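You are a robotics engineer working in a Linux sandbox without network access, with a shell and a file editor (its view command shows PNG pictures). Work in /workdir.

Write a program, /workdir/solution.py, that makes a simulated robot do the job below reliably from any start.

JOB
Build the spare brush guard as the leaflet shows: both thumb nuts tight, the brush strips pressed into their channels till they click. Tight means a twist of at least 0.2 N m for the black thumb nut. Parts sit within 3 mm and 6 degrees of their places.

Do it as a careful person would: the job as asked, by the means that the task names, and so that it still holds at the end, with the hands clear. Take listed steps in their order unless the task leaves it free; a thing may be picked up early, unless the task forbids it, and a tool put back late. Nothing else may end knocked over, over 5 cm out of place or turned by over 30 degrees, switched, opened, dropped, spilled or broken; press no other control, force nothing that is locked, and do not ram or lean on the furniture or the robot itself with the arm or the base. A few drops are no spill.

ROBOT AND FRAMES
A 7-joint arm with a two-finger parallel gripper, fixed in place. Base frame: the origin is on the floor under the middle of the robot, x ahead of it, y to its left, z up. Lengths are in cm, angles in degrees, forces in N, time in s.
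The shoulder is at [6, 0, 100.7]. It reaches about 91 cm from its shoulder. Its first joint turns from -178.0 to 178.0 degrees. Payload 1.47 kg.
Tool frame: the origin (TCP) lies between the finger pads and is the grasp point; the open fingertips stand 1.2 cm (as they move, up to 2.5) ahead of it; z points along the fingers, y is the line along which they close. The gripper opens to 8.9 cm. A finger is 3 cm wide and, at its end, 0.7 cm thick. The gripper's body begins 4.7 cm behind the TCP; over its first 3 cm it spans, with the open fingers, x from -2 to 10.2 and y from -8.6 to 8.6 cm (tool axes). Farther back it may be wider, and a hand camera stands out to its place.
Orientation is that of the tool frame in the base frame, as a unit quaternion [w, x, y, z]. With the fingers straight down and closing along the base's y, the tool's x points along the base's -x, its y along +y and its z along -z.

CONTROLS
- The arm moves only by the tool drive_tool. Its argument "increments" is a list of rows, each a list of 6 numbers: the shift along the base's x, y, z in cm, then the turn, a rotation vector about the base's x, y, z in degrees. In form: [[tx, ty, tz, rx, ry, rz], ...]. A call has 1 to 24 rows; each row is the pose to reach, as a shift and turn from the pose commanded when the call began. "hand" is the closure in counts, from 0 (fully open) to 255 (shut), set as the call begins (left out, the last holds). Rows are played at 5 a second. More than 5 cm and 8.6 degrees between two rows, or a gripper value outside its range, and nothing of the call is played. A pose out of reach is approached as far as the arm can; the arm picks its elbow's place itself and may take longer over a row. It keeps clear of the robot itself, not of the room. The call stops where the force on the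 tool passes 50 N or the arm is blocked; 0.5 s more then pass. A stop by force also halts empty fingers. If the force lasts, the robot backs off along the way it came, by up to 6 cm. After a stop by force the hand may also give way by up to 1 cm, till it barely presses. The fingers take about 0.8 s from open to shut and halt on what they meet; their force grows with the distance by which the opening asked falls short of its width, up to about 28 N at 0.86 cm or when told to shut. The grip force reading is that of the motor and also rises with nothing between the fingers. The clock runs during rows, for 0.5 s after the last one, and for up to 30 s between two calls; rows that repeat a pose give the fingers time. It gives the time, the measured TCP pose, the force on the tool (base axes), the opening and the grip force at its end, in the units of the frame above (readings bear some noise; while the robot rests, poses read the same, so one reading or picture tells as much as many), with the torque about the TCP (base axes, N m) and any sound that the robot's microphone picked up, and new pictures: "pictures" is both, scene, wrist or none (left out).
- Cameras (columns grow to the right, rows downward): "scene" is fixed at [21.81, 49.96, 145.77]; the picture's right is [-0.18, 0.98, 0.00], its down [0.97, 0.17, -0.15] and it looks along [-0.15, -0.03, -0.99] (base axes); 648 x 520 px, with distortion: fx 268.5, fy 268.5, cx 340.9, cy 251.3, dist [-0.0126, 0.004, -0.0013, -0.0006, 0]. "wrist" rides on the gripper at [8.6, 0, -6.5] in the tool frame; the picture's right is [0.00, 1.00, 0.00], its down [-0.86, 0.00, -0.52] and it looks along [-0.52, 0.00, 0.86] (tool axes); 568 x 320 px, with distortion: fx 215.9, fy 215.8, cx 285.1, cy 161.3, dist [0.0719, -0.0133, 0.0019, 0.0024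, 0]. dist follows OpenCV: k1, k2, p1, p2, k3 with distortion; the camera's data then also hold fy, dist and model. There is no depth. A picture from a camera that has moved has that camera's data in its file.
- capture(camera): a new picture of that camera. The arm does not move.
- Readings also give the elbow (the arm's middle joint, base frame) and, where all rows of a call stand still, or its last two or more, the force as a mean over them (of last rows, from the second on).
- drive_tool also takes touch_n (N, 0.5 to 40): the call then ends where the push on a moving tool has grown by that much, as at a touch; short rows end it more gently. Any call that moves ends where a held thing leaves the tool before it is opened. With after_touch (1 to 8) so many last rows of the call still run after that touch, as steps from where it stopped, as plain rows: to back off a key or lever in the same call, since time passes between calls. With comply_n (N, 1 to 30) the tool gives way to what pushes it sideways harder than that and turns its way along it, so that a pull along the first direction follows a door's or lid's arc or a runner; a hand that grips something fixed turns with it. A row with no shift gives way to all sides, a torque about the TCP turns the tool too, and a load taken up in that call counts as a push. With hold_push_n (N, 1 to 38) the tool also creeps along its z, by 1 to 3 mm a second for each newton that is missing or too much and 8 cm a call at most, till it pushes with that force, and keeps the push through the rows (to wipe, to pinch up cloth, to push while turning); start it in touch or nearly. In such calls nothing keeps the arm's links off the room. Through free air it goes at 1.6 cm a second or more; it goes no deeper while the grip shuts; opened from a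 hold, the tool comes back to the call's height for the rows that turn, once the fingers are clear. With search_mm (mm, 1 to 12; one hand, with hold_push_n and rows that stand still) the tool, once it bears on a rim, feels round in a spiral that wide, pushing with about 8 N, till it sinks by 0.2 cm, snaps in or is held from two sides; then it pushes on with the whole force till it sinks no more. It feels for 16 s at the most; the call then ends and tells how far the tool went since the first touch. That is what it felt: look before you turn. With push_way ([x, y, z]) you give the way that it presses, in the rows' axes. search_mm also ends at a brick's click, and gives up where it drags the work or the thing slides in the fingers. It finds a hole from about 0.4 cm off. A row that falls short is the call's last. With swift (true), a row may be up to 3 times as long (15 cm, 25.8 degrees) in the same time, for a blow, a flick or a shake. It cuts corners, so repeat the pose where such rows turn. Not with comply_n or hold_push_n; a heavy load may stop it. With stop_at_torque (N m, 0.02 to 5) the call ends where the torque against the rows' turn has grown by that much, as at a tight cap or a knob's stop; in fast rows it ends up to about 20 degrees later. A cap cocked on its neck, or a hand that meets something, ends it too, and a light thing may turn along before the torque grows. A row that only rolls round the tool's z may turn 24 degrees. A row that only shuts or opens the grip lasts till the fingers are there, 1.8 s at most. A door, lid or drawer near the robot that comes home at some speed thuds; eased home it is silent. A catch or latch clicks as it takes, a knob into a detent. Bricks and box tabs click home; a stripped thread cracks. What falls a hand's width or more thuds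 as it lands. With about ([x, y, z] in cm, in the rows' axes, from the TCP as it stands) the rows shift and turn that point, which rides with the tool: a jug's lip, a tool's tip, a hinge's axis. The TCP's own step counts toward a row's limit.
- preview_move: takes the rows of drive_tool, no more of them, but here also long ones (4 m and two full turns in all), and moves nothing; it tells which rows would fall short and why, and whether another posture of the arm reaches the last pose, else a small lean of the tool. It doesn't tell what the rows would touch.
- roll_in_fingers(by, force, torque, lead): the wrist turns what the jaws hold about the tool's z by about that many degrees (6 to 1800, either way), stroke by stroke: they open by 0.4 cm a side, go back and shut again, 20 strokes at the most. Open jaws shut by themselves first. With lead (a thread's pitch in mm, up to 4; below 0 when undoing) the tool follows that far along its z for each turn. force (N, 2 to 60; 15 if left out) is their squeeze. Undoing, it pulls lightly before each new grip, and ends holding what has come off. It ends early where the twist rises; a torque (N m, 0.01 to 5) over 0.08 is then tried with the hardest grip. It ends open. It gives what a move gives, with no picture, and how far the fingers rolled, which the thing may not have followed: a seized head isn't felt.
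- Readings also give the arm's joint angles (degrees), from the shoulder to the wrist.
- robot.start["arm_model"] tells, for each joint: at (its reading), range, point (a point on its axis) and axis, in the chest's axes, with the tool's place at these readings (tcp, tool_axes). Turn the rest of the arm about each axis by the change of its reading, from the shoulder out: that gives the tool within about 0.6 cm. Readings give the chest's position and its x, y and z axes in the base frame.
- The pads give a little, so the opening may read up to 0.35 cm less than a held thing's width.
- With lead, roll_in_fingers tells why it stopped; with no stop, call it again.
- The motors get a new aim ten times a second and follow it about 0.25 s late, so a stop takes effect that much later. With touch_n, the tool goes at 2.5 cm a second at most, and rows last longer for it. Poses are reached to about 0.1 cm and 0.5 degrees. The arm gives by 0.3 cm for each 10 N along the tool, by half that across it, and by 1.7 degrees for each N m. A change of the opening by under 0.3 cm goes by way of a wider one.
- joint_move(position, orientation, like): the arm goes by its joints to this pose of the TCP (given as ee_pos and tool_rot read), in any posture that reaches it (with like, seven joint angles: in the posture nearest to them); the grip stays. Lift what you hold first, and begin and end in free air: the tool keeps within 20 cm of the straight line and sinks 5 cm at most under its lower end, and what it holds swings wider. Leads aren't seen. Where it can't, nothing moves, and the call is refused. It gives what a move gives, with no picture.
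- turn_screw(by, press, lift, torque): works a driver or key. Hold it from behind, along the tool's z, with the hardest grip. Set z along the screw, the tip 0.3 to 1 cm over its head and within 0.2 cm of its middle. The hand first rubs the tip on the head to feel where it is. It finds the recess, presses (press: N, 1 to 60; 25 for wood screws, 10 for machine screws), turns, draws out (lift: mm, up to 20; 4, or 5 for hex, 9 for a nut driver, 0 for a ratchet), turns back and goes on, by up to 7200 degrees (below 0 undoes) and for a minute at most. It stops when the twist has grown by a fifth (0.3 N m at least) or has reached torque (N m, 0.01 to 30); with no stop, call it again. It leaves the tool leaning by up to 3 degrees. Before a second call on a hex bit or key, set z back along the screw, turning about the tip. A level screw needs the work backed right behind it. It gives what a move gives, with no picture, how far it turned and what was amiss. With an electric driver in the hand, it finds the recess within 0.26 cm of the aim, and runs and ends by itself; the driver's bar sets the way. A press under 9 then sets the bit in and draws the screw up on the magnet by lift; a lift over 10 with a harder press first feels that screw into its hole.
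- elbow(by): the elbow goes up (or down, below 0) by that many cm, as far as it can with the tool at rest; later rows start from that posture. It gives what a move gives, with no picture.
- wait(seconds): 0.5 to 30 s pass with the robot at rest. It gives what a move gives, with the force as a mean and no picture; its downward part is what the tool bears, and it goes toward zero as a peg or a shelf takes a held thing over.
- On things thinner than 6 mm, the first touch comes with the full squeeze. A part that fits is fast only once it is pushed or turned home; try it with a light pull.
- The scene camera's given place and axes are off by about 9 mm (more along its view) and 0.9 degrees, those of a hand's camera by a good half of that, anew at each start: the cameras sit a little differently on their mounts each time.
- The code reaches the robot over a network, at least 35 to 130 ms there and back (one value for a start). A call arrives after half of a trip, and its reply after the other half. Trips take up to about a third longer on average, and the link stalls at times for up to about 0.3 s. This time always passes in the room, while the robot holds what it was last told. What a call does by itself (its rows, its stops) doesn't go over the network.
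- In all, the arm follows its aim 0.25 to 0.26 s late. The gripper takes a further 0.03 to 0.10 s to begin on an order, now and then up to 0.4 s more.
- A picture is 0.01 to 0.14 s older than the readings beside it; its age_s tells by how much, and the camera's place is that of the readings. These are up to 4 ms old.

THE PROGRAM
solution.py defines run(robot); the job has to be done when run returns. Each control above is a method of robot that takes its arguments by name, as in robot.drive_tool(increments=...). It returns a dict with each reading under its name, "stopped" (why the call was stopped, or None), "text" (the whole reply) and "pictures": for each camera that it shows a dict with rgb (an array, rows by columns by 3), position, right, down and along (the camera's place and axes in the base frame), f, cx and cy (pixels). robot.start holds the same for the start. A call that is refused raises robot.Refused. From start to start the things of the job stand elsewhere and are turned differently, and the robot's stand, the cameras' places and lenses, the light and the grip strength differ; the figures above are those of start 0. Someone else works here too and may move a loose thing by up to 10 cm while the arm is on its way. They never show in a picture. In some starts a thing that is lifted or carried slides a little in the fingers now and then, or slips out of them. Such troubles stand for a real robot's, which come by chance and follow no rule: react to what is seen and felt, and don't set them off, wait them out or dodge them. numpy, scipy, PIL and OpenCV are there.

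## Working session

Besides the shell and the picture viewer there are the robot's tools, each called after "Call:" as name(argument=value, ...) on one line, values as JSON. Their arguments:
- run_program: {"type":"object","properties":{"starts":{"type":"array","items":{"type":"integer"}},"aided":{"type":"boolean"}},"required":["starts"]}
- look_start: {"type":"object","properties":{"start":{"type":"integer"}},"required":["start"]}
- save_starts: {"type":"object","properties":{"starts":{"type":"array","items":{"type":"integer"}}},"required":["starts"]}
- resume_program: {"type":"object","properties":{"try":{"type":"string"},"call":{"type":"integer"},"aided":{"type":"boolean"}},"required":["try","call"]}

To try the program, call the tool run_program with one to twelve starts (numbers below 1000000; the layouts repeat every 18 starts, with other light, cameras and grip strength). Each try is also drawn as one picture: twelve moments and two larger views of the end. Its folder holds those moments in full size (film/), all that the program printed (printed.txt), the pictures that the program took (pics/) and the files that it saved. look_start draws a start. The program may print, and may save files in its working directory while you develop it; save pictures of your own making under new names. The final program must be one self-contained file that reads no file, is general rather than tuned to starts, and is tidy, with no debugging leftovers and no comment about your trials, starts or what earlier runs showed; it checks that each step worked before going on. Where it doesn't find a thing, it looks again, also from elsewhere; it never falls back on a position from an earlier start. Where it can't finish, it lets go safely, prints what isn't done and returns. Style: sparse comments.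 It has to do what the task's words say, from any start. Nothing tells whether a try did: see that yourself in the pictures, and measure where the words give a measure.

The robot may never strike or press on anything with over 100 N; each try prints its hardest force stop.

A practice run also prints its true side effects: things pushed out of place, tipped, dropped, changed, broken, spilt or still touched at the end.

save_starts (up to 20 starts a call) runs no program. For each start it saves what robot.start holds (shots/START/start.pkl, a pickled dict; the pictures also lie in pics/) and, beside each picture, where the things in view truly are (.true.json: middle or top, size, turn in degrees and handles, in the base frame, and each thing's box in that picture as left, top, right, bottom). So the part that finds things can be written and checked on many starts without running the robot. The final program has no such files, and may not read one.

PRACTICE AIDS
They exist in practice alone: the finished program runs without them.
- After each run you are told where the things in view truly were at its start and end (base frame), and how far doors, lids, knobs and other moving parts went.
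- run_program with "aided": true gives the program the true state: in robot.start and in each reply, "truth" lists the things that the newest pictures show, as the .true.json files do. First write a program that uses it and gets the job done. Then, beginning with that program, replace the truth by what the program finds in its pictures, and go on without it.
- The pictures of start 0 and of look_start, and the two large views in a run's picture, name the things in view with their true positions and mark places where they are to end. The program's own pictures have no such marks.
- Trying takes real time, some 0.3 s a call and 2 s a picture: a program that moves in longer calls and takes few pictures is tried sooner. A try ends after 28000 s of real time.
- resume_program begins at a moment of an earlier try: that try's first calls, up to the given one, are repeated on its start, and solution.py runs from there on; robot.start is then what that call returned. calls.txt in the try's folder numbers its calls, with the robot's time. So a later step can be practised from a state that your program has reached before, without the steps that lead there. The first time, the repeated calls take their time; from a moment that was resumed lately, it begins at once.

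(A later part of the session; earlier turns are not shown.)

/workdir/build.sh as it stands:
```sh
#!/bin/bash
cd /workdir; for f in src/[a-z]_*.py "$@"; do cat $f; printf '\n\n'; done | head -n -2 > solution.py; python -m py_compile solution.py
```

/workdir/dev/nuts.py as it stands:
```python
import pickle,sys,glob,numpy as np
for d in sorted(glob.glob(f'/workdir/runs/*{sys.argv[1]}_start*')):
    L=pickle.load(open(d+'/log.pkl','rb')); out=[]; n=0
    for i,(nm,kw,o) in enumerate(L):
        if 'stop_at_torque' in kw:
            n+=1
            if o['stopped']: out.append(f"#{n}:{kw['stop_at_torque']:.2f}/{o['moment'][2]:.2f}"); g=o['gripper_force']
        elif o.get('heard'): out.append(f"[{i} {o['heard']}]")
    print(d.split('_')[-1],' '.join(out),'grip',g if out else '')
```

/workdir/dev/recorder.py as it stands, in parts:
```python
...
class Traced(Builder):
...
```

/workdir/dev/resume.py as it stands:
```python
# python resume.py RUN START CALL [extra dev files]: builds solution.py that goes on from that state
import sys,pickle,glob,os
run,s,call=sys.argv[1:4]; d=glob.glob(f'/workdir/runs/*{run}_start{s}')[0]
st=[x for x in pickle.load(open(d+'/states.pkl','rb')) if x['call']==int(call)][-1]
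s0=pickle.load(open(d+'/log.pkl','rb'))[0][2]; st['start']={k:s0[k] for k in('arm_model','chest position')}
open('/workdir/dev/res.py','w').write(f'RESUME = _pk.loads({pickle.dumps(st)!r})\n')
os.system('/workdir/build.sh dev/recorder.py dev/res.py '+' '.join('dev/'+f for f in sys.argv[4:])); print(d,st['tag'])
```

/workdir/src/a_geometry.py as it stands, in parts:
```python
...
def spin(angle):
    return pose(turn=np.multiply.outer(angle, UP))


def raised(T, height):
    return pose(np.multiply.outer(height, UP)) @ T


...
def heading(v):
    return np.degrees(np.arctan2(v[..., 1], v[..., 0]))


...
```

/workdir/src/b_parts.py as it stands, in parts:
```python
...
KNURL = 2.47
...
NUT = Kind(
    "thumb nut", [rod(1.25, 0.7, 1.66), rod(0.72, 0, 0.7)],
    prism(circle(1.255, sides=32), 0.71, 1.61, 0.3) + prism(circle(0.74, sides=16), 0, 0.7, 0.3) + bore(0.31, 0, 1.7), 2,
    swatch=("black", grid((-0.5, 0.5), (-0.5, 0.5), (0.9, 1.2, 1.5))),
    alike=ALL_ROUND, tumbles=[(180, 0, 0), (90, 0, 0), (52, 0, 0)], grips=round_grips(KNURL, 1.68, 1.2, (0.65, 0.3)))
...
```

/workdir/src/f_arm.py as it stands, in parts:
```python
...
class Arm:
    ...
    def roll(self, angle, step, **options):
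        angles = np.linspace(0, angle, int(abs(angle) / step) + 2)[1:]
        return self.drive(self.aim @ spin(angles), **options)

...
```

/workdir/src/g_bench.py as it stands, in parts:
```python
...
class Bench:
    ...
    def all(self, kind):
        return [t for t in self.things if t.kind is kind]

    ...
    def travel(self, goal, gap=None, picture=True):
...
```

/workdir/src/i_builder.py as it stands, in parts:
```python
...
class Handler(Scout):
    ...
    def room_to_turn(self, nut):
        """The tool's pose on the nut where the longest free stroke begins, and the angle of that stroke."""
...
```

```bash
cd /workdir/dev && cat > tight.py <<'E'
def _build(s):
    a = s.arm; nut = s.all(NUT)[0]
    start, sweep = s.room_to_turn(nut); start = raised(start @ spin(30), 3.5); s.travel(start, KNURL + 0.9)
    for lim in (.03, .05, .08, .12):
        out = []
        for k in range(8):
            st = a.roll(90, 12, stop_at_torque=lim); t = heading((inv(start) @ a.aim)[:3, 0]); out.append(round(t)); a.roll(-t, 23)
        print(lim, out)
Traced.build = _build
E
python resume.py 22 48 316 tight.py; python nuts.py 022 | cut -c1-90,120-
```

```text
/workdir/runs/022_start48 fill
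start36 #8:0.26/-0.17 #9:0.26/-0.05 grip 28.0
start39 #20:0.26/-0.19 #21:0.26/-0.18 #29:0.26/-0.20 #30:0.26/-0.01 [316 snap] [332 snap] 
start40 #53:0.26/-0.18 #54:0.26/-0.10 #62:0.26/-0.17 #63:0.26/-0.23 [459 snap] [476 snap] 
start42 #8:0.26/-0.19 #9:0.26/-0.13 #29:0.26/-0.09 #30:0.26/-0.10 grip 27.9
start44 #8:0.26/-0.13 #9:0.26/-0.21 #28:0.26/-0.10 #29:0.26/-0.09 [291 snap] [305 snap] [3
start45 #62:0.26/-0.01 #63:0.26/-0.10 #84:0.26/-0.15 #85:0.26/-0.15 [524 snap] [540 snap] 
start46 #8:0.26/-0.24 #9:0.26/-0.12 #28:0.26/-0.14 #29:0.26/-0.08 [308 snap] [323 snap] [3
start47 #8:0.26/-0.26 #9:0.26/-0.23 #17:0.26/-0.23 #18:0.26/-0.27 [285 snap] [299 snap] [3
start48 #25:0.26/-0.06 #26:0.26/0.04 #34:0.26/-0.06 #35:0.26/0.00 [324 snap] [339 snap] [3
start49 #8:0.26/-0.15 #9:0.26/-0.21 #17:0.26/-0.15 #18:0.26/-0.15 [248 snap] [262 snap] [2
start50 #63:0.26/-0.25 #64:0.26/-0.24 #88:0.26/-0.17 #89:0.26/-0.28 [546 snap] [561 snap] 
start51 #63:0.26/-0.11 #64:0.26/-0.16 grip 27.9
```

Call:
resume_program(try="022_start48", call=316)

```text
start 48: the program ran to its end; ended at 692 s after 67 calls; force stops 0; side effects: none; picture: runs/031_start48/film.png
truly, at the start (base frame, cm): guard foot plate middle [37.4, 53.3, 76.6], turned -132.0 degrees; catch pan middle [24.9, 59.8, 74.8], turned -105.0 degrees; spacer sleeve middle [64.4, 31.7, 75.6], turned -90.0 degrees; spacer sleeve middle [45.2, 43.8, 75.0], turned -20.0 degrees; spacer sleeve middle [43.5, 26.9, 75.6], turned 80.0 degrees; spacer sleeve middle [45.7, 19.3, 75.0], turned 17.0 degrees; brush carrier middle [17.6, 73.5, 74.7], turned -136.0 degrees; black thumb nut middle [50.7, 51.0, 74.8], turned -58.0 degrees; black thumb nut middle [53.4, 16.3, 75.4], turned 138.0 degrees;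 long brush strip middle [55.7, 39.5, 77.9], turned -135.0 degrees; short brush strip middle [50.9, 36.8, 77.9], turned -45.0 degrees; short brush strip middle [58.7, 29.0, 77.9], turned -45.0 degrees; brush board middle [53.0, 31.1, 74.6], turned -45.0 degrees; guard leaflet middle [53.6, 63.2, 88.7], turned -44.0 degrees
truly, at the end (base frame, cm): guard foot plate middle [37.5, 53.3, 76.6], turned -132.0 degrees; catch pan middle [37.4, 53.2, 76.0], turned -132.0 degrees; brush carrier middle [37.5, 53.3, 77.9], turned -132.0 degrees; black thumb nut middle [35.8, 45.5, 78.6], turned -19.0 degrees; black thumb nut middle [45.0, 55.6, 78.6], turned 74.0 degrees; long brush strip middle [55.7, 39.5, 77.9], turned -135.0 degrees; short brush strip middle [50.9, 36.8, 77.9], turned -45.0 degrees; short brush strip middle [58.7, 29.0, 77.9], turned -45.0 degrees; guard leaflet middle [53.6, 63.2, 88.7], turned -44.0 degrees; brush board middle [53.0, 31.1, 74.6], turned -45.0 degrees
0.03 [90, 90, 90, 90, 90, 90, 90, 90]
0.05 [90, 90, 90, 90, 90, 90, 90, 90]
0.08 [90, 90, 90, 90, 90, 90, 90, 90]
0.12 [90, 90, 90, 90, 90, 90, 90, 90]
real 45 cpu 1
```

```bash
cd /workdir && tar czf bak/src_1950.tgz src dev/*.py && cat build.sh && wc -l src/* && cat src/a_geometry.py src/b_parts.py src/c_hand.py
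```

```text
#!/bin/bash
cd /workdir; for f in src/[a-z]_*.py "$@"; do cat $f; printf '\n\n'; done | head -n -2 > solution.py; python -m py_compile solution.py
  141 src/a_geometry.py
  215 src/b_parts.py
  104 src/c_hand.py
  204 src/d_vision.py
  120 src/e_finding.py
  106 src/f_arm.py
  189 src/g_bench.py
  136 src/h_scout.py
  236 src/i_builder.py
  103 src/j_job.py
 1554 total
"""Builds the spare brush guard. Lengths are in cm, angles in degrees, poses are 4x4 matrices."""
import collections
import itertools

import cv2
import numpy as np
from numpy.linalg import inv, norm
from scipy.spatial.transform import Rotation

UP = np.array([0.0, 0.0, 1.0])
SHOULDER = np.array([6.0, 0.0, 100.7])
TABLE = 74.0
TIGHT = 0.2  # N m
THREAD = 2200  # how far a thumb nut turns from where it takes the thread till it is tight
PATIENCE = 8  # setbacks allowed for each part


class Trouble(Exception):
    """A step did not work out; it may be tried again."""


# ---------------------------------------------------------------- geometry

def pose(shift=(0, 0, 0), turn=(0, 0, 0)):
    shift, turn = np.broadcast_arrays(np.asarray(shift, float), np.asarray(turn, float))
    T = np.zeros(shift.shape[:-1] + (4, 4))
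    R = Rotation.from_rotvec(np.radians(turn.reshape(-1, 3))).as_matrix()
    T[..., :3, :3] = R.reshape(shift.shape + (3,))
    T[..., :3, 3] = shift
    T[..., 3, 3] = 1
    return T


def spin(angle):
    return pose(turn=np.multiply.outer(angle, UP))


def raised(T, height):
    return pose(np.multiply.outer(height, UP)) @ T


def at(T):
    return T[..., :3, 3]


def upright(T):
    return abs(T[2, 2]) > 0.9


def turn_of(T):
    return Rotation.from_matrix(T[..., :3, :3]).as_rotvec(degrees=True)


def nudged(T, shift=(0, 0, 0), turn=(0, 0, 0)):
    """T shifted, and turned about its own origin, along the base's axes."""
    return pose(at(T) + shift, turn) @ pose(-at(T)) @ T


def rotate(T, vectors):
    return vectors @ np.swapaxes(T[..., :3, :3], -1, -2)


def apply(T, points):
    return rotate(T, np.atleast_2d(points)) + at(T)[..., None, :]


def unit(v):
    return v / (norm(v, axis=-1, keepdims=True) + 1e-12)


def dot(a, b):
    return (a * b).sum(-1)


def wrap(angle):
    return (angle + 180) % 360 - 180


def heading(v):
    return np.degrees(np.arctan2(v[..., 1], v[..., 0]))


def grid(*axes):
    return np.stack(np.meshgrid(*axes, indexing="ij"), -1).reshape(-1, len(axes)).astype(float)


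def span(half, step):
    n = int(round(half / step))
    return np.arange(-n, n + 1) * step


def box(x0, x1, y0, y1, z0, z1):
    """A solid: its middle, its half sizes and whether it is round."""
    return [(x0 + x1) / 2, (y0 + y1) / 2, (z0 + z1) / 2, abs(x1 - x0) / 2, abs(y1 - y0) / 2, (z1 - z0) / 2, 0]


def rod(radius, z0, z1, x=0.0, y=0.0):
    return [x, y, (z0 + z1) / 2, radius, radius, (z1 - z0) / 2, 1]


def oblong(half_x, half_y, x=0.0, y=0.0):
    return np.array([(-1, -1), (1, -1), (1, 1), (-1, 1)]) * [half_x, half_y] + [x, y]


def circle(radius, x=0.0, y=0.0, sides=24):
    a = np.arange(sides) * 2 * np.pi / sides
    return radius * np.c_[np.cos(a), np.sin(a)] + [x, y]


def corners(solid):
    outline = circle(solid[3], sides=16) if solid[6] else oblong(*solid[3:5])
    return np.vstack([np.c_[outline, np.full(len(outline), z)] for z in (-solid[5], solid[5])]) + solid[:3]


def skin(solid, step):
    half = np.array(solid[3:6])
    points = grid(*(np.linspace(-h, h, int(np.ceil(2 * h / step)) + 1) for h in half))
    return points[(abs(points) > half - 1e-6).any(1)] + solid[:3]


def hidden(points, eye, solids, grow=0.0):
    """Which points the solids hide from the eye."""
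    ray = (eye - points)[:, None] + 1e-9
    start = points[:, None] - solids[:, :3]
    half = solids[:, 3:6] + grow
    a, b = (-half - start) / ray, (half - start) / ray
    enter, leave = np.minimum(a, b).max(-1), np.maximum(a, b).min(-1)
    enter, leave = np.maximum(enter, 0), np.minimum(leave, 1)
    nearest = np.clip(-dot(start[..., :2], ray[..., :2]) / dot(ray[..., :2], ray[..., :2]), enter, leave)
    within = norm(start[..., :2] + nearest[..., None] * ray[..., :2], axis=-1) < half[:, 0]
    return ((enter < leave) & (within | (solids[:, 6] == 0))).any(1)


def hull_of(points):
    return cv2.convexHull(np.float32(points)[:, :2].copy())[:, 0].astype(float)


def beyond(outline, points):
    """How far the points lie outside a convex outline; below 0 inside it."""
    normals = unit((np.roll(outline, -1, 0) - outline)[:, ::-1] * [1, -1])
    return (points[..., :2] @ normals.T - dot(outline, normals)).max(-1)
# ---------------------------------------------------------------- the things

def edge(a, b, face, other, step=0.5):
    """Rows of: point, direction, and the normals of both faces, each as long as its face is wide."""
    a, b = np.array(a, float), np.array(b, float)
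    n = max(1, round(norm(b - a) / step))
    return [[*a + (b - a) * (i + 0.5) / n, *unit(b - a), *face, *other] for i in range(n)]


def marking(outline, z, step=0.5):
    return [row for a, b in zip(outline, np.roll(outline, -1, 0))
            for row in edge((*a, z), (*b, z), 9 * UP, 9 * UP, step)]


def prism(outline, z0, z1, step=0.5, top=2.0, foot=True):
    rows = []
    sides = np.cross(np.c_[np.roll(outline, -1, 0) - outline, np.zeros(len(outline))], UP)
    for a, b, side, before in zip(outline, np.roll(outline, -1, 0), sides, np.roll(sides, 1, 0)):
        wall = unit(side) * (z1 - z0)
        rows += edge((*a, z1), (*b, z1), top * UP, wall, step)
        if foot:
            rows += edge((*a, z0), (*b, z0), -top * UP, wall, step)
            rows += edge((*a, z0), (*a, z1), 1e-3 * side, 1e-3 * before, step)
    return rows


def bore(radius, z0, z1, x=0.0, y=0.0):
    rim = circle(radius, x, y, 12)
    return marking(rim, z1) + [row[:6] + [0, 0, -9] * 2 for row in marking(rim, z0)]


def fingertip(gap):
    """How far the fingertips stand ahead of the TCP."""
    return np.sqrt(5.5 ** 2 - (gap / 2 - 0.9) ** 2) - 3.0


def grip(cost, width, point, depth, pitch=0.0, aside=0.0, turn=(0, 0, 0)):
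    """A way to hold a part: the point lies depth behind the fingertips and aside of their middle."""
    return cost, width, pose(point, turn) @ pose(turn=(0, 180 + pitch, 0)) @ pose((-aside, 0, depth - fingertip(width)))


class Kind:
    """One sort of thing. Its frame has the origin under its middle and z up, as it is built in.

    It is sought by its mark (colour, middle, area) and told by its edges and its swatch (colour, points).
    alike are the turns about z that change nothing, tumbles the other ways in which it may lie."""

    def __init__(self, name, solids, edges, number=1, mark=None, swatch=None, alike=(0,), tumbles=(), grips=()):
        self.name, self.number, self.swatch, self.loose = name, number, swatch, bool(grips)
        self.solids, self.edges = np.array(solids, float), np.array(edges, float)
        self.hull = np.vstack([corners(s) for s in self.solids])
        self.middle = (self.hull.min(0) + self.hull.max(0)) / 2
        self.radius = norm(self.hull - self.middle, axis=1).max()
        self.colour, self.mark, self.mark_area = mark or (None, self.middle, 0)
        self.alike = spin(np.array(alike, float))
        self.round = len(alike) > 4
        self.rests = [np.eye(4)]
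        for turn in tumbles:
            T = pose(turn=turn) @ pose(-self.middle)
            self.rests.append(raised(T, -apply(T, self.hull)[:, 2].min()))
        if grips:
            self.skin = np.vstack([corners(s) if s[6] else skin(s, 1.0) for s in self.solids])
            self.grip_costs, self.widths, self.grips = map(np.array, zip(*grips))


class Thing:
    def __init__(self, kind, T):
        self.kind, self.pose = kind, T
        self.seat, self.turned = None, 0.0

    @property
    def middle(self):
        return apply(self.pose, self.kind.middle)[0]

    @property
    def heights(self):
        z = apply(self.pose, self.kind.hull)[:, 2]
        return z.min(), z.max()

    def clashes(self, other):
        points = apply(inv(other.pose) @ self.pose, (self.kind.skin + self.kind.middle) / 2)[:, None]
        return (abs(points - other.kind.solids[:, :3]) < other.kind.solids[:, 3:6] - 0.15).all(-1).any()


STUDS = [(-6.8, 4.0), (6.8, 4.0)]
PINS = [(-6.8, -4.0), (6.8, -4.0)]
CHANNELS = [(3.35, 0.84, 0.0, 4.09), (3.35, 0.84, 0.0, -4.09), (0.84, 4.93, -3.89, 0.0)]
POCKETS = [(3.5, 0.97, -5.5, 2.5), (3.5, 0.97, 5.5, 2.5), (5.1, 0.97, -4.0, 7.8)]
KNURL = 2.47
ALL_ROUND = range(0, 360, 15)


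def fence(sx, sy):
    outline = np.array([(1.62, 4.56), (2.96, 4.56), (2.96, 1.62), (3.14, 1.62), (3.14, 4.74), (1.62, 4.74)])
    return prism((outline * [sx, sy])[::int(sx * sy)], 1.2, 1.64, 0.9, 1e-3)


def bevelled(half_x, half_y, bevel):
    ends = np.stack([oblong(half_x, half_y - bevel), oblong(half_x - bevel, half_y)], 1)
    return np.vstack([pair[::(-1) ** i] for i, pair in enumerate(ends)])


def round_grips(width, length, height, depths):
    steep = [grip(abs(pitch) / 8 + 8 * (depths[0] - depth) ** 2 + 5 * abs(aside),
                  width, (0, 0, height), depth - abs(pitch) / 60, pitch, aside)
             for pitch, depth, aside in grid((0, -10, 10, -20, 20), depths, (0, -0.9, 0.9))]
    slanted = [grip(8 - 8 * depth + 2 * abs(aside), width, (0, 0, height), depth, side * pitch, aside)
               for pitch, side, aside, depth in grid(range(30, 151, 15), (-1, 1), (-0.8, 0, 0.8), (0, 0.2, 0.45))]
    by_ends = [grip(12 - 8 * depth + 2 * abs(aside), length, (0, 0, length / 2), depth, 0, aside, (90, 0, 0))
               for aside, depth in grid((-1.1, 0, 1.1), (-0.1, 0.5))]
    return steep + slanted + by_ends


def wall_grips(width, point, depth, yaws, cost=0.0):
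    return [grip(cost + abs(pitch) / 3, width, point, depth - abs(pitch) / 40, pitch, turn=yaw * UP)
            for yaw in yaws for pitch in (0, -12, 12)]


def strip_grips(half):
    """By the sides; and, to move or raise a fallen strip, from foot to tips or by the ends."""
    grips = wall_grips(1.0, (0, 0, 2), 0.9, [0]) + wall_grips(1.0, (0, 0, 3.5), 0.9, [0], 6)
    for side, pitch in grid((-1, 1), (30, 45, 60)):
        grips.append(grip(12, 1.0, (0, 0, 2.5), 0, side * pitch))
        grips += [grip(12, 6.55, (0, 0, 3.28), 0.22, side * pitch, -1.25 * side, (way, 0, 0)) for way in (-90, 90)]
        if half < 3.5:
            grips.append(grip(12, 2 * half, (0, 0, 2.5), 0.22, side * pitch, 1.25 * side, (0, 0, 90)))
    for way, x, pitch, depth in grid((-90, 90), span(0.9, 0.45), span(40, 20), (0.25, -0.15)):
        cost, aside = 12 + 8 * abs(x) + abs(pitch) / 10 - 10 * depth, -1.25 * np.sign(pitch)
        grips.append(grip(cost, 6.55, (x * half, 0, 3.28), depth, pitch, aside, (way, 0, 0)))
        if half < 3.5:
            grips.append(grip(cost, 2 * half, (0, 0, 2.8 + 2.5 * x), depth, way + pitch, aside, (0, 0, 90)))
    return grips


def strip_kind(name, number, half):
    bristles = np.array(prism(oblong(half - 0.08, 0.42), 2.0, 6.5, 0.5, 1e-3))
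    bristles[:, :2] *= 1 + np.outer(bristles[:, 2] - 2, (0.022 / half, 0.073))
    spine = np.array(prism(oblong(half, 0.5), 0, 2, 0.8, 1e-3))
    return Kind(
        name, [box(-half, half, -0.5, 0.5, 0, 2), box(0.06 - half, half - 0.06, -0.44, 0.44, 2, 6.55)],
        np.vstack([bristles, spine[spine[:, 2] < 1.9]]), number, mark=("bristle", (0, 0, 4.3), 7 * half),
        swatch=("bristle", grid(span(half - 0.6, 0.4), [0], (2.8, 3.8, 4.8, 5.8))),
        alike=(0, 180), tumbles=[(90, 0, 0), (0, 90, 0)], grips=strip_grips(half))


def leaflet_edges():
    face = pose(turn=(75, 0, 0))
    lines = [((-21, 0.5), (21, 0.5)), ((-21, 0.5), (-21, 22)), ((21, 0.5), (21, 22))]
    drawing = oblong(5.1, 3.3, 13.5, 5.0)
    lines += zip(drawing, np.roll(drawing, -1, 0))
    return [row for a, b in lines
            for row in edge(*apply(face, [(*a, 0), (*b, 0)]), 9 * face[:3, 2], 9 * face[:3, 2], 1.0)]


LEAFLET = Kind(
    "leaflet", [box(-21, 21, 0.268 * z, 12, z, z + 1) for z in range(30)], leaflet_edges(),
    mark=("red", (13.5, 1.27, 4.73), 14), swatch=("blue", grid((9.2, 9.7, 16.3, 17, 17.7), [0.9], (3, 3.5, 4, 4.5))))
WALL = Kind("wall behind the leaflet", [box(-90, 90, 12, 60, 0, 90)], [])
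BOARD = Kind(
    "board", [box(-11, 11, -10.5, 10.5, 0, 0.55)] + [box(x - a, x + a, y - b, y + b, 0.6, 1.2) for a, b, x, y in POCKETS],
    prism(oblong(11.03, 10.53), 0.15, 0.51, 0.8, 1e-3), mark=("wood", (0, -1, 0.6), 380))
PLATE = Kind(
    "foot plate", [box(-9, 9, -6, 6, 0.29, 1.16)] + [rod(0.3, 1.2, 5.2, *p) for p in STUDS]
    + [rod(0.3, 1.2, 2.6, *p) for p in PINS]
    + [box(sx * x, sx * 3.14, sy * y, sy * 4.74, 1.2, 1.64)
       for sx, sy in oblong(1, 1) for x, y in ((1.62, 4.56), (2.96, 1.62))],
    prism(oblong(9, 6), 0.29, 1.14, 0.6, 1e-3) + marking(oblong(3, 0.3, 0, -5.5), 1.22)
    + [row for sx, sy in oblong(1, 1) for row in fence(sx, sy)],
    mark=("yellow", (0, -5.5, 1.2), 4.5))
PAN = Kind(
    "catch pan", [box(-2.7, 2.7, -4.3, 4.3, 0.1, 0.2)]
    + [box(-2.55, 2.55, s * 4.1, s * 4.39, 0.15, 1.56) for s in (-1, 1)]
    + [box(s * 2.5, s * 2.8, -4.15, 4.15, 0.15, 1.56) for s in (-1, 1)],
    prism(bevelled(2.78, 4.37, 0.27), 0.17, 1.57, 0.5, 1e-3) + marking(oblong(2.44, 4.03), 0.27, 0.8)
    + marking(oblong(2.55, 4.14), 1.55),
    mark=("red", (0, 0, 0.8), 52), alike=(0, 180), grips=wall_grips(5.6, (0, 0, 1.6), 0.92, [90]))
CARRIER = Kind(
    "brush carrier", [box(s * 3.01, s * 8.19, -5.4, 5.4, 0, 0.6) for s in (-1, 1)]
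    + [box(-3.05, 3.05, s * 3.25, s * 5.4, 0, 0.6) for s in (-1, 1)]
    + [box(x - a, x + a, y - b, y + b, 0.6, 1.4) for a, b, x, y in CHANNELS],
    prism(oblong(8.19, 5.4), 0, 0.6, 0.6) + [row for p in STUDS for row in bore(0.356, 0, 0.6, *p)]
    + [row for z, face in ((0, -UP), (0.6, UP)) for row in edge((3.01, -3, z), (3.01, 3, z), face, (-0.6, 0, 0))]
    + [row for channel in CHANNELS for row in prism(oblong(*channel), 0.6, 1.4, 0.8, 0.3, False)],
    mark=("blue", (0, 0, 0.4), 150),
    grips=wall_grips(1.7, (0, 4.09, 1.4), 0.62, [0, 180]) + wall_grips(1.7, (0, -4.09, 1.4), 0.62, [0, 180], 3)
    + wall_grips(1.7, (-3.89, 0, 1.4), 0.62, [-90, 90], 2))
SLEEVE = Kind(
    "spacer sleeve", [rod(0.9, 0, 2)], prism(circle(0.885), 0.02, 1.98, 0.3) + bore(0.345, 0.03, 1.97), 4,
    alike=ALL_ROUND, tumbles=[(90, 0, 0)], grips=round_grips(1.8, 2.0, 1.0, (0.6, 0.25, -0.3)))
NUT = Kind(
    "thumb nut", [rod(1.25, 0.7, 1.66), rod(0.72, 0, 0.7)],
    prism(circle(1.255, sides=32), 0.71, 1.61, 0.3) + prism(circle(0.74, sides=16), 0, 0.7, 0.3) + bore(0.31, 0, 1.7), 2,
    swatch=("black", grid((-0.5, 0.5), (-0.5, 0.5), (0.9, 1.2, 1.5))),
    alike=ALL_ROUND, tumbles=[(180, 0, 0), (90, 0, 0), (52, 0, 0)], grips=round_grips(KNURL, 1.68, 1.2, (0.65, 0.3)))
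SHORT_STRIP = strip_kind("short brush strip", 2, 2.93)
LONG_STRIP = strip_kind("long brush strip", 1, 4.55)
STRIPS = (SHORT_STRIP, SHORT_STRIP, LONG_STRIP)
KINDS = (LEAFLET, PLATE, BOARD, CARRIER, PAN, LONG_STRIP, SHORT_STRIP, SLEEVE, NUT)


class Seat:
    """A part's place on the foot plate. It meets its guides entry above it, and is let go at most loose above it."""

    def __init__(self, kind, place, entry, loose=0.0, yaw=0.0):
        self.kind, self.pose, self.entry, self.loose = kind, pose(place, yaw * UP), entry, loose


SEATS = [
    Seat(PAN, (0, 0, 1.2), 0.5),
    *(Seat(SLEEVE, (*p, 1.2), 4.0) for p in STUDS),
    *(Seat(SLEEVE, (*p, 1.2), 1.4) for p in PINS),
    Seat(CARRIER, (0, 0, 3.2), 2.0),
    *(Seat(NUT, (*p, 3.8), 1.4, loose=0.55) for p in STUDS),
    Seat(LONG_STRIP, (*CHANNELS[2][2:], 3.8), 0.8, yaw=90),
    *(Seat(SHORT_STRIP, (*channel[2:], 3.8), 0.8) for channel in CHANNELS[:2])]
# ---------------------------------------------------------------- the arm's shape and reach

DOWN = pose(turn=(180, 0, 0))
CAMERA = np.array([[0, -0.8563, -0.5165, 8.6], [1, 0, 0, 0], [0, -0.5165, 0.8563, -6.5], [0, 0, 0, 1]])


def finger_solids(gap, shut=None):
    """Both fingers with their knuckles, swept from the opening gap to the opening shut."""
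    shut = gap if shut is None else shut
    tip, inner, outer = fingertip(shut), shut / 2, gap / 2
    widths = [outer + w for w in (0.75, 1.25, 1.8, 2.5, 3.2)] + [6.2 + 0.27 * gap]
    levels = [tip - d for d in (0, 1.7, 4.0, 4.6, 5.3, 5.85)] + [-9]
    return [box(-1.5, 1.5, side * inner, side * y, z0, z1)
            for y, z1, z0 in zip(widths, levels, levels[1:]) for side in (-1, 1)]


BODY = np.vstack([skin(s, 1.4) for s in (
    box(-2.2, 2.2, -4.7, 4.7, -7.7, -4.5), box(-4.3, 4.3, -5.5, 5.5, -14, -7.4), box(-6, -4, -2, 2, -13.5, -9.2),
    box(7, 10.8, -2.5, 2.5, -10, -4.9), box(4, 9, -2, 2, -14, -9), box(-5, 5, -7, 7, -17, -14))])


def hand_points(gap, shut=None):
    return np.vstack([skin(s, 0.75 if i < 4 else 1.1) for i, s in enumerate(finger_solids(gap, shut))] + [BODY])


def to_coords(T):
    """Place, lean (a level rotation vector) and yaw, the yaw counted on from the arm's heading."""
    z = T[..., :3, 2]
    lean = unit(np.cross(z, UP)) * np.degrees(np.arccos(np.clip(-z[..., 2:], -1, 1)))
    out = heading(at(T) - SHOULDER)
    yaw = out + wrap(heading((pose(turn=-lean) @ T)[..., :3, 0]) - out)
    return np.concatenate([at(T), lean[..., :2], yaw[..., None]], -1)


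def from_coords(q):
    return pose(q[..., :3], q[..., 3:] * [1, 1, 0]) @ spin(q[..., 5]) @ DOWN


def posture(tools):
    """How awkward each pose is with the elbow up (inf: out of reach), and points under the wrist and forearm."""
    x, z = tools[:, :3, 0], tools[:, :3, 2]
    flange = at(tools) - 24.7 * z - SHOULDER
    side = np.zeros_like(z)
    for _ in range(5):
        wrist = flange - 7.6 * side
        far, out = norm(wrist, axis=1), unit(wrist * [1, 1, 0])
        slope = np.arcsin(wrist[:, 2] / far) - np.arccos(np.clip((far ** 2 + 346) / (70.2 * far), -1, 1)) - 0.2225
        forearm = out * np.cos(slope)[:, None] + UP * np.sin(slope)[:, None]
        usual = unit(np.cross(z, np.cross(UP, out)))
        across = forearm - dot(forearm, z)[:, None] * z
        bend = dot(across, usual)
        side = unit(across + np.maximum(0.25 - bend, 0)[:, None] * usual)
    twist = np.maximum(np.degrees(np.arccos(np.clip(dot(side, x), -1, 1))),
                       abs(to_coords(tools)[:, 5] - heading(at(tools) - SHOULDER)))
    strain = (twist / 120) ** 4 + np.maximum(far - 61.5, 0) ** 2 / 4 + 6 * np.maximum(0.25 - bend, 0)
    fine = (far < 64.4) & (far > 20) & (norm(wrist[:, :2], axis=1) > 14) & (twist < 166)
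    axis = np.stack([flange + 5 * z, flange - 4 * z] + [wrist - k * forearm for k in (0, 7, 14)], 1) + SHOULDER
    under = 6.5 * unit(grid((-1, 0, 1), (-1, 0, 1), (-1, -0.01)))
    return np.where(fine, strain, np.inf), (axis[:, :, None] + under).reshape(len(tools), -1, 3)


class Relief:
    """The height of whatever stands on the table, every outline widened by a margin."""
    ORIGIN, SCALE, CELLS = np.array([-30.0, -30.0]), 8, 1100

    def __init__(self, things, margin):
        self.map = np.full((self.CELLS, self.CELLS), TABLE, np.float32)
        solids = [apply(t.pose, corners(s)) for t in things for s in t.kind.solids]
        for points in sorted(solids, key=lambda p: p[:, 2].max()):
            outline = cv2.convexHull(np.int32(np.round((points[:, :2] - self.ORIGIN) * self.SCALE * 16)))
            top = float(points[:, 2].max())
            cv2.fillConvexPoly(self.map, outline, top, shift=4)
            cv2.polylines(self.map, [outline], True, top, max(1, round(2 * margin * self.SCALE)), shift=4)

    def ground(self):
        """Leaves only what is broad enough to lie on."""
        self.map = cv2.morphologyEx(self.map, cv2.MORPH_OPEN, np.ones((9, 9)))
        return self

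    def height(self, points):
        cell = ((points[..., :2] - self.ORIGIN) * self.SCALE + 0.5).astype(np.int32).clip(0, self.CELLS - 1)
        return self.map[cell[..., 1], cell[..., 0]]

    def overlap(self, points):
        """By how much each set of points must rise to be clear."""
        return (self.height(points) - points[..., 2]).max(-1)


def holds(kind, T, reliefs, grips, widths):
    """For each way round and each grip on a part at T: the cost, the tool's pose, the lift that the fingers need."""
    variants = kind.alike
    if kind is SLEEVE:
        variants = np.vstack([variants, variants @ pose((0, 0, 2), (180, 0, 0))])
    tools = (T @ variants[:, None] @ grips).reshape(-1, 4, 4)
    cost, limbs = posture(tools)
    cost += 10 * abs(tools[:, 2, 1])
    cost[(tools[:, 2, 2] > -0.42) | (abs(tools[:, 2, 1]) > 0.35)] = np.inf
    lift = np.zeros(len(tools))
    points = {width: hand_points(width + 1.0, width) for width in set(widths)}
    for i in np.flatnonzero(np.isfinite(cost)):
        hand = np.vstack([apply(tools[i], points[widths[i % len(widths)]]), limbs[i]])
        lift[i] = max(0.0, reliefs[0].overlap(hand) + 0.15)
        cost[i] += sum(weight * (relief.overlap(hand) > lift[i]) for relief, weight in zip(reliefs[1:], (6, 2, 0.7)))
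    return [a.reshape(len(variants), -1, *a.shape[1:]) for a in (cost, tools, lift)]
```

```bash
cd /workdir && cat src/d_vision.py src/e_finding.py
```

```text
# ---------------------------------------------------------------- seeing

# hue and its tolerance, range of saturation, range of brightness relative to the picture
COLOURS = {"red": (3, 13, 0.33, 1, 0.2, 9), "blue": (220, 14, 0.33, 1, 0.25, 9), "yellow": (50, 10, 0.33, 1, 0.65, 9),
           "wood": (33, 8, 0.27, 1, 0.55, 9), "bristle": (45, 8, 0.33, 1, 0.07, 9), "black": (0, 181, 0, 0.42, 0, 0.8)}


def sample(image, pixels, how=cv2.INTER_LINEAR):
    n = pixels.size // 2
    maps = np.zeros((n // 128 + 1, 128, 2), np.float32)
    maps.reshape(-1, 2)[:n] = pixels.reshape(-1, 2)
    values = cv2.remap(image, maps, None, how).reshape(-1, *image.shape[2:])
    return values[:n].reshape(pixels.shape[:-1] + image.shape[2:])


def doubled(ways):
    """Directions with their angle doubled, so that opposite ones are the same."""
    return np.c_[ways[:, 0] ** 2 - ways[:, 1] ** 2, 2 * ways.prod(1)]


def blur(image, sigma):
    return cv2.GaussianBlur(image, (0, 0), sigma)


def gradient_products(image):
    dx, dy = (cv2.Sobel(image, cv2.CV_32F, *order, scale=1 / 8) for order in ((1, 0), (0, 1)))
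    return (dx * dx).mean(2), (dy * dy).mean(2), (dx * dy).mean(2)


def colour_cast(image):
    pixels = image[::4, ::4].reshape(-1, 3) + 1
    greys = pixels[np.argsort(-pixels.min(1))[:len(pixels) // 4]]
    return np.median(greys / greys.mean(1, keepdims=True), 0)


class View:
    """A picture of the wrist camera. All views share mount, which corrects its given place, and casts."""

    def __init__(self, picture, gap, mount, casts):
        self.rgb = np.float32(picture["rgb"])
        self.focal = np.array([picture["f"], picture.get("fy", picture["f"])])
        self.centre = np.array([picture["cx"], picture["cy"]])
        self.distortion = picture.get("dist", np.zeros(5))
        u, _, v = np.linalg.svd(np.c_[picture["right"], picture["down"], picture["along"]])
        self.given = pose(picture["position"])
        self.given[:3, :3] = u @ v
        self.tool = self.given @ inv(CAMERA)
        self.mount, self.gap = mount, gap
        xx, yy, xy = gradient_products(blur(self.rgb, 0.7))
        self.grain = float(np.sqrt(np.median(xx + yy)))
        self.ridges = np.dstack([xx - yy, 2 * xy]) / (xx + yy + 3 + 4 * self.grain ** 2)[..., None]
        casts.append(colour_cast(self.rgb))
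        white = np.median(casts, 0) * np.percentile(self.rgb.max(2), 85)
        self.hsv = cv2.split(cv2.cvtColor(blur(self.rgb, 1.0) / np.float32(white), cv2.COLOR_RGB2HSV))
        self.mask_hand(0.7 if np.allclose(mount, np.eye(4)) else 0.1)

    def mask_hand(self, margin):
        self.clear = np.zeros(self.rgb.shape[:2], np.uint8)
        self.clear[5:-5, 5:-5] = 1
        self.blot(self.clear, self.tool, finger_solids(self.gap)[:-2], margin)

    def blot(self, mask, T, solids, margin):
        for solid in np.add(solids, [0, 0, 0, margin, margin, margin, 0]):
            cv2.fillConvexPoly(mask, cv2.convexHull(np.int32(self.project(apply(T, corners(solid))))), 0)

    @property
    def camera(self):
        return self.given @ self.mount

    def project(self, points):
        camera = self.camera
        local = (points - at(camera)) @ camera[:3, :3]
        flat = local[..., :2] / np.maximum(local[..., 2:], 0.4 * norm(local[..., :2], axis=-1, keepdims=True))
        x, y = flat[..., 0], flat[..., 1]
        k1, k2, p1, p2, k3 = self.distortion
        r = x * x + y * y
        gain = 1 + r * (k1 + r * (k2 + r * k3))
        return self.centre + self.focal * np.stack(
            [x * gain + 2 * p1 * x * y + p2 * (r + 2 * x * x), y * gain + p1 * (r + 2 * y * y) + 2 * p2 * x * y], -1)

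    def shows(self, points, blockers=()):
        eye = at(self.camera)
        seen = sample(self.clear, self.project(points), cv2.INTER_NEAREST) > 0
        for thing in blockers:
            back = inv(thing.pose)
            seen &= ~hidden(apply(back, points), apply(back, eye)[0], thing.kind.solids, -0.03)
        return seen

    def in_line(self, point, radius, things):
        """The things that might hide something near the point."""
        ray = at(self.camera) - point
        return [t for t in things if t.kind not in (LEAFLET, WALL) and norm(
            t.middle - point - ray * np.clip((t.middle - point) @ ray / (ray @ ray), 0, 1)) < radius + t.kind.radius]

    def edges(self, kind, T, blockers=()):
        """The visible edge points of a thing at T, their pixels, normals there, and pixels per shift."""
        eye = apply(inv(T), at(self.camera))[0]
        rays = eye - kind.edges[:, :3]
        one, other = (self.focal[0] * dot(rays, kind.edges[:, i:i + 3]) / dot(rays, rays) for i in (6, 9))
        rows = kind.edges[(one * other < 0) | (np.minimum(one, other) > 3)]
        rows = rows[~hidden(rows[:, :3], eye, kind.solids, -0.06)]
        if len(rows):
            rows = rows[self.shows(apply(T, rows[:, :3]), blockers)]
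        points = apply(T, rows[:, :3])
        pixels = self.project(points[:, None] + 0.01 * np.eye(4, 3, -1))
        slopes = (pixels[:, 1:] - pixels[:, :1]) / 0.01
        along = unit(np.einsum("ni,nij->nj", rotate(T, rows[:, 3:6]), slopes))
        return points, pixels[:, 0], along[:, ::-1] * [-1, 1], slopes

    def evidence(self, kind, T, shifts, blockers=()):
        """For each shift of a thing at T, how much the picture's edges speak for it."""
        points, pixels, normals, slopes = self.edges(kind, T, blockers)
        if not len(points):
            return np.zeros(len(shifts))
        ridges = sample(self.ridges, pixels[:, None] + shifts @ slopes)
        return np.einsum("nsj,nj->s", ridges, doubled(normals)) - 0.3 * len(points)

    def nearest_edges(self, pixels, normals, reach):
        """How far along its normal each pixel is from an edge that runs the same way; nan if there is none."""
        steps = span(reach + 1.5, 0.5)
        line = pixels[:, None] + normals[:, None] * steps[:, None]
        along = 0.9 * (normals[:, ::-1] * [-1, 1])[:, None]
        left, right = (sample(self.rgb, line + side * along, cv2.INTER_CUBIC) for side in (-1, 1))
        profile = (left + right) / 2
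        across = norm(profile[:, 3:] - profile[:, :-3], axis=2) / 2.6
        skew = norm((left - right)[:, 2:-3] + (left - right)[:, 3:-2], axis=2) / 6.2
        before, peak, after = across[:, :-2], across[:, 1:-1], across[:, 2:]
        places = steps[2:-3] + 0.25 + 0.25 * (before - after) / np.minimum(before - 2 * peak + after, -1e-6)
        valid = (peak >= before) & (peak > after) & (peak > 1.2 + 2 * self.grain) & (peak > 1.5 * skew)
        best = (valid * np.sqrt(peak) / (1 + (places / reach) ** 2)).argmax(1)[:, None]
        return np.take_along_axis(np.where(valid, places, np.nan), best, 1)[:, 0]

    def gleam(self, poses):
        """For each pose of a lying sleeve, how well the picture shows the bright streak along it."""
        eyes = apply(inv(poses), at(self.camera))[:, 0]
        streaks = heading(unit(eyes[:, :2]) + unit(poses[:, 2, :2]))
        angle, along = grid((-50, -30, -12, 0, 12, 30, 50), (-1.15, -0.85, -0.5, 0, 0.5, 0.85, 1.15)).T
        pattern = np.exp(-abs(angle) / 35) * (abs(along) < 1)
        points = apply(poses @ spin(streaks), np.c_[0.9 * spin(angle)[:, :2, 0], 1 + along])
        seen = sample(self.rgb, self.project(points)).min(-1)
        return seen @ (pattern - pattern.mean()) / (len(pattern) * pattern.std() * (seen.std(1) + 1))

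    def colour(self, name):
        hue, saturation, value = self.hsv
        middle, width, palest, fullest, darkest, brightest = COLOURS[name]
        hue = hue + 5 * (1 - value)  # what lies in shade looks redder
        return np.float32((abs(wrap(hue - middle)) < width) & (palest <= saturation) & (saturation <= fullest)
                          & (darkest <= value) & (value <= brightest))

    def roundness(self, points):
        """How much the picture looks like the outline of a small lump round each point."""
        rays = unit(points - at(self.camera))
        across = unit(np.cross(rays, self.camera[:3, 1]))
        centres = self.project(points)
        axes = np.stack([self.project(points + a) - centres for a in (across, np.cross(rays, across))], 1)
        ridges, total = blur(self.ridges, 1.0), 0
        for way in circle(1, sides=12):
            arms = way @ axes
            total += np.max([dot(sample(ridges, centres + r * arms), doubled(unit(arms))) for r in (0.9, 1.1, 1.3)], 0)
        return total / 12


def freedom(level=0.0, height=0.0, tilt=0.0, yaw=0.0):
    """How far a thing may be from its estimate: columns of shifts and turns along the base's axes."""
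    return np.diag([level, level, height, tilt, tilt, yaw]).astype(float)


def fit(things, views, freedoms, others=(), reaches=(3, 2, 1.5, 1.5), calibrate=False):
    """Moves the things, and perhaps the camera's mount, till their edges match the pictures.

    Gives for each thing the share of its visible edge points that match, and their number."""
    n = 6 * len(things)
    moved = np.zeros(n + 6)
    blockers = [[v.in_line(t.middle, t.kind.radius, [o for o in others if o is not t]) for v in views] for t in things]
    for reach in reaches:
        rows, misses, owners, counts = [np.zeros((0, n + 6))], [[]], [[]], np.zeros(len(things))
        for (i, thing), (k, view) in itertools.product(enumerate(things), enumerate(views)):
            points, pixels, normals, slopes = view.edges(thing.kind, thing.pose, blockers[i][k])
            if not len(points):
                continue
            miss = view.nearest_edges(pixels, normals, reach)
            pull = np.einsum("nij,nj->ni", slopes, normals)
            row = np.zeros((len(points), n + 6))
            row[:, 6 * i:6 * i + 6] = np.c_[pull, np.radians(np.cross(points - at(thing.pose), pull))] @ freedoms[i]
            if calibrate:
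                axes = view.camera[:3, :3]
                row[:, n:] = -np.c_[pull @ axes, np.radians(np.cross(points - at(view.camera), pull)) @ axes]
            found = np.isfinite(miss)
            rows.append(row[found])
            misses.append(miss[found])
            owners.append(np.full(found.sum(), i))
            counts[i] += len(points)
        rows, misses, owners = np.vstack(rows), np.concatenate(misses), np.concatenate(owners)
        step = np.zeros(n + 6)
        for scale in (1, 0.5, 0.3, 0.3):
            weighted = rows.T / (1 + ((misses - rows @ step) / (scale * reach)) ** 2)
            step = np.linalg.solve(weighted @ rows + np.eye(n + 6), weighted @ misses - moved)
        moved += step
        for i, thing in enumerate(things):
            thing.pose = nudged(thing.pose, *np.split(freedoms[i] @ step[6 * i:6 * i + 6], 2))
        if calibrate:
            views[0].mount[:] = views[0].mount @ pose(*np.split(step[n:], 2))
    hits = np.bincount(owners[abs(misses - rows @ step) < 0.9].astype(int), minlength=len(things))
    return hits / np.maximum(counts, 1), counts
# ---------------------------------------------------------------- finding things

NARROW, WIDE = (3, 2, 1.5, 1.5), (8, 6, 4, 3, 2, 1.5)


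def patches(kind, views, things=()):
    """Places where the pictures show the kind's colour, those of the right size first."""
    axis = np.arange(-25, 100, 0.3)
    found = []
    for view, rest in itertools.product(views, kind.rests):
        points = grid(axis, axis, [TABLE + apply(rest, kind.mark)[0, 2]]).reshape(len(axis), -1, 3)
        mask = view.colour(kind.colour) * view.clear
        for strip in [t for t in things if t.kind in STRIPS]:
            view.blot(mask, strip.pose, strip.kind.solids, 0.3)
        _, _, stats, centres = cv2.connectedComponentsWithStats(np.uint8(sample(mask, view.project(points)) > 0.5))
        found += zip(abs(np.log(0.09 * stats[1:, 4] / kind.mark_area)), axis[0] + 0.3 * centres[1:, ::-1])
    return thinned([place for misfit, place in sorted(found, key=lambda f: f[0]) if misfit < 1.3], 0.8 + kind.radius / 8)


def lumps(views, things, area):
    """Places where something small and roundish may lie, the likeliest first."""
    low, high = area.min(0), area.max(0)
    points = grid(np.arange(low[0], high[0], 0.3), np.arange(low[1], high[1], 0.3), [0])
    points[:, 2] = Relief(things, 0).ground().height(points) + 1
    points = points[(points[:, 2] < TABLE + 5.8) & (beyond(area, points) < 0)]
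    total, weight = np.zeros((2, len(points)))
    for view in views:
        seen = view.shows(points, [t for t in things if t.kind in STRIPS])
        total[seen] += view.roundness(points[seen])
        weight += seen
    return thinned(points[np.argsort(-total / (weight + 0.7))[:1500], :2], 1.4)


def thinned(places, apart):
    kept = []
    for place in places:
        if not kept or norm(kept - place, axis=1).min() > apart:
            kept.append(place)
    return kept


def best_views(views, point, things, number):
    useful = [v for v in views if v.shows(point + grid((-0.7, 0.7), (-0.7, 0.7), [0.5]), v.in_line(point, 1, things)).any()]
    return sorted(useful, key=lambda v: norm(at(v.camera) - point))[:number]


def colour_share(thing, views, things):
    colour, points = thing.kind.swatch
    points, others = apply(thing.pose, points), [t for t in things if t is not thing]
    seen = [v.project(points[v.shows(points, v.in_line(points.mean(0), 5, others))]) for v in views]
    return sum(sample(v.colour(colour), pixels).sum() for v, pixels in zip(views, seen)) / (sum(map(len, seen)) + 2)


def match_gleam(sleeve, views, things):
    """A lying sleeve has a faint outline, so it is fitted by the streak of light on it."""
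    others = [t for t in things if t is not sleeve]
    ends = apply(sleeve.pose, [(0, 0, 0.2), (0, 0, 1.8)]) + 0.8 * UP
    views = [v for v in views if v.shows(ends, v.in_line(sleeve.middle, 1.5, others)).all()]
    if not views:
        return 0.0
    for shifts, turns in ((span(0.8, 0.2), span(90, 15)), (span(0.2, 0.05), span(9, 3))):
        moves = grid(shifts, shifts, turns)
        poses = pose(sleeve.middle + moves * (1 - UP), moves * UP) @ pose(-sleeve.middle) @ sleeve.pose
        scores = np.sort([view.gleam(poses) for view in views], 0)[len(views) // 4:].mean(0)
        sleeve.pose = poses[scores.argmax()]
    return scores.max() ** 3


def likeness(thing, views, things, leeway, reaches=NARROW):
    """Fits the thing to the pictures and tells how well they show it, from 0 to 1."""
    if thing.kind is SLEEVE and not upright(thing.pose):
        return match_gleam(thing, views, things)
    (share,), (count,) = fit([thing], views, [leeway], things, reaches)
    if thing.kind.swatch:
        share *= min(1, colour_share(thing, views, things) / 0.85)
    return share * count / (count + 3)


def perched(thing, views, things):
    """The best fit of a thing that may rest tilted on others, and its likeness less a doubt."""
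    reaches = NARROW * 2 if thing.kind.round else (14, 11) + WIDE + NARROW
    guesses = [Thing(thing.kind, raised(thing.pose, lift)) for lift in np.arange(0.3, 1 + thing.kind.radius / 5, 0.8)]
    scores = [likeness(guess, views, things, freedom(0.5, 0.5, 10, 8), reaches) for guess in guesses]
    return guesses[np.argmax(scores)], max(scores) - 0.08


def recognise(kinds, place, ground, views, things):
    """The thing that best explains what the pictures show at a place, its likeness and the weight of evidence."""
    views = best_views(views, np.r_[place, ground + kinds[0].mark[2]], things, 4)
    found = []
    for kind in kinds:
        reach = span(min(0.6 + kind.radius / 5, 3.5), 0.15 if kind.round else 0.25)
        shifts = grid(reach, reach, [0])
        blockers = [v.in_line(np.r_[place, ground + 1], kind.radius, things) for v in views]
        for rest in kind.rests:
            guesses = []
            for yaw in np.arange(0, 360, 360 if kind.round and upright(rest) else np.clip(40 / kind.radius, 3, 22.5)):
                T = spin(yaw) @ rest
                T = pose(np.r_[place - apply(T, kind.mark)[0, :2], ground]) @ T
                score = sum((v.evidence(kind, T, shifts, b) for v, b in zip(views, blockers)), np.zeros(len(shifts)))
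                guesses.append((score.max(), Thing(kind, pose(shifts[score.argmax()]) @ T)))
            for weight, thing in sorted(guesses, key=lambda guess: -guess[0])[:2 if kind.round else 4]:
                score = likeness(thing, views, things, freedom(0.5, yaw=8), NARROW if kind.round else WIDE)
                found.append((thing, score, weight))
    found.sort(key=lambda f: -f[1])
    if kinds[0].loose and len(views) > 1 and 0.25 < found[0][1] < 0.85:
        found += [(*perched(thing, views, things), weight) for thing, _, weight in found[:3]]
    return max(found, key=lambda f: f[1])


def in_pockets(board):
    return [Thing(kind, board.pose @ pose((*pocket[2:], 0.6))) for kind, pocket in zip(STRIPS, POCKETS)]


def turned_right(board, views, things):
    """The board is nearly square; the strips in its pockets tell which way round it lies."""
    def merit(guess):
        outline = likeness(guess, views, things, freedom(0.5, yaw=2), WIDE)
        return outline + sum(colour_share(strip, views, things) for strip in in_pockets(guess))
    return max((Thing(BOARD, board.pose @ spin(angle)) for angle in (0, 90, 180, 270)), key=merit)
```

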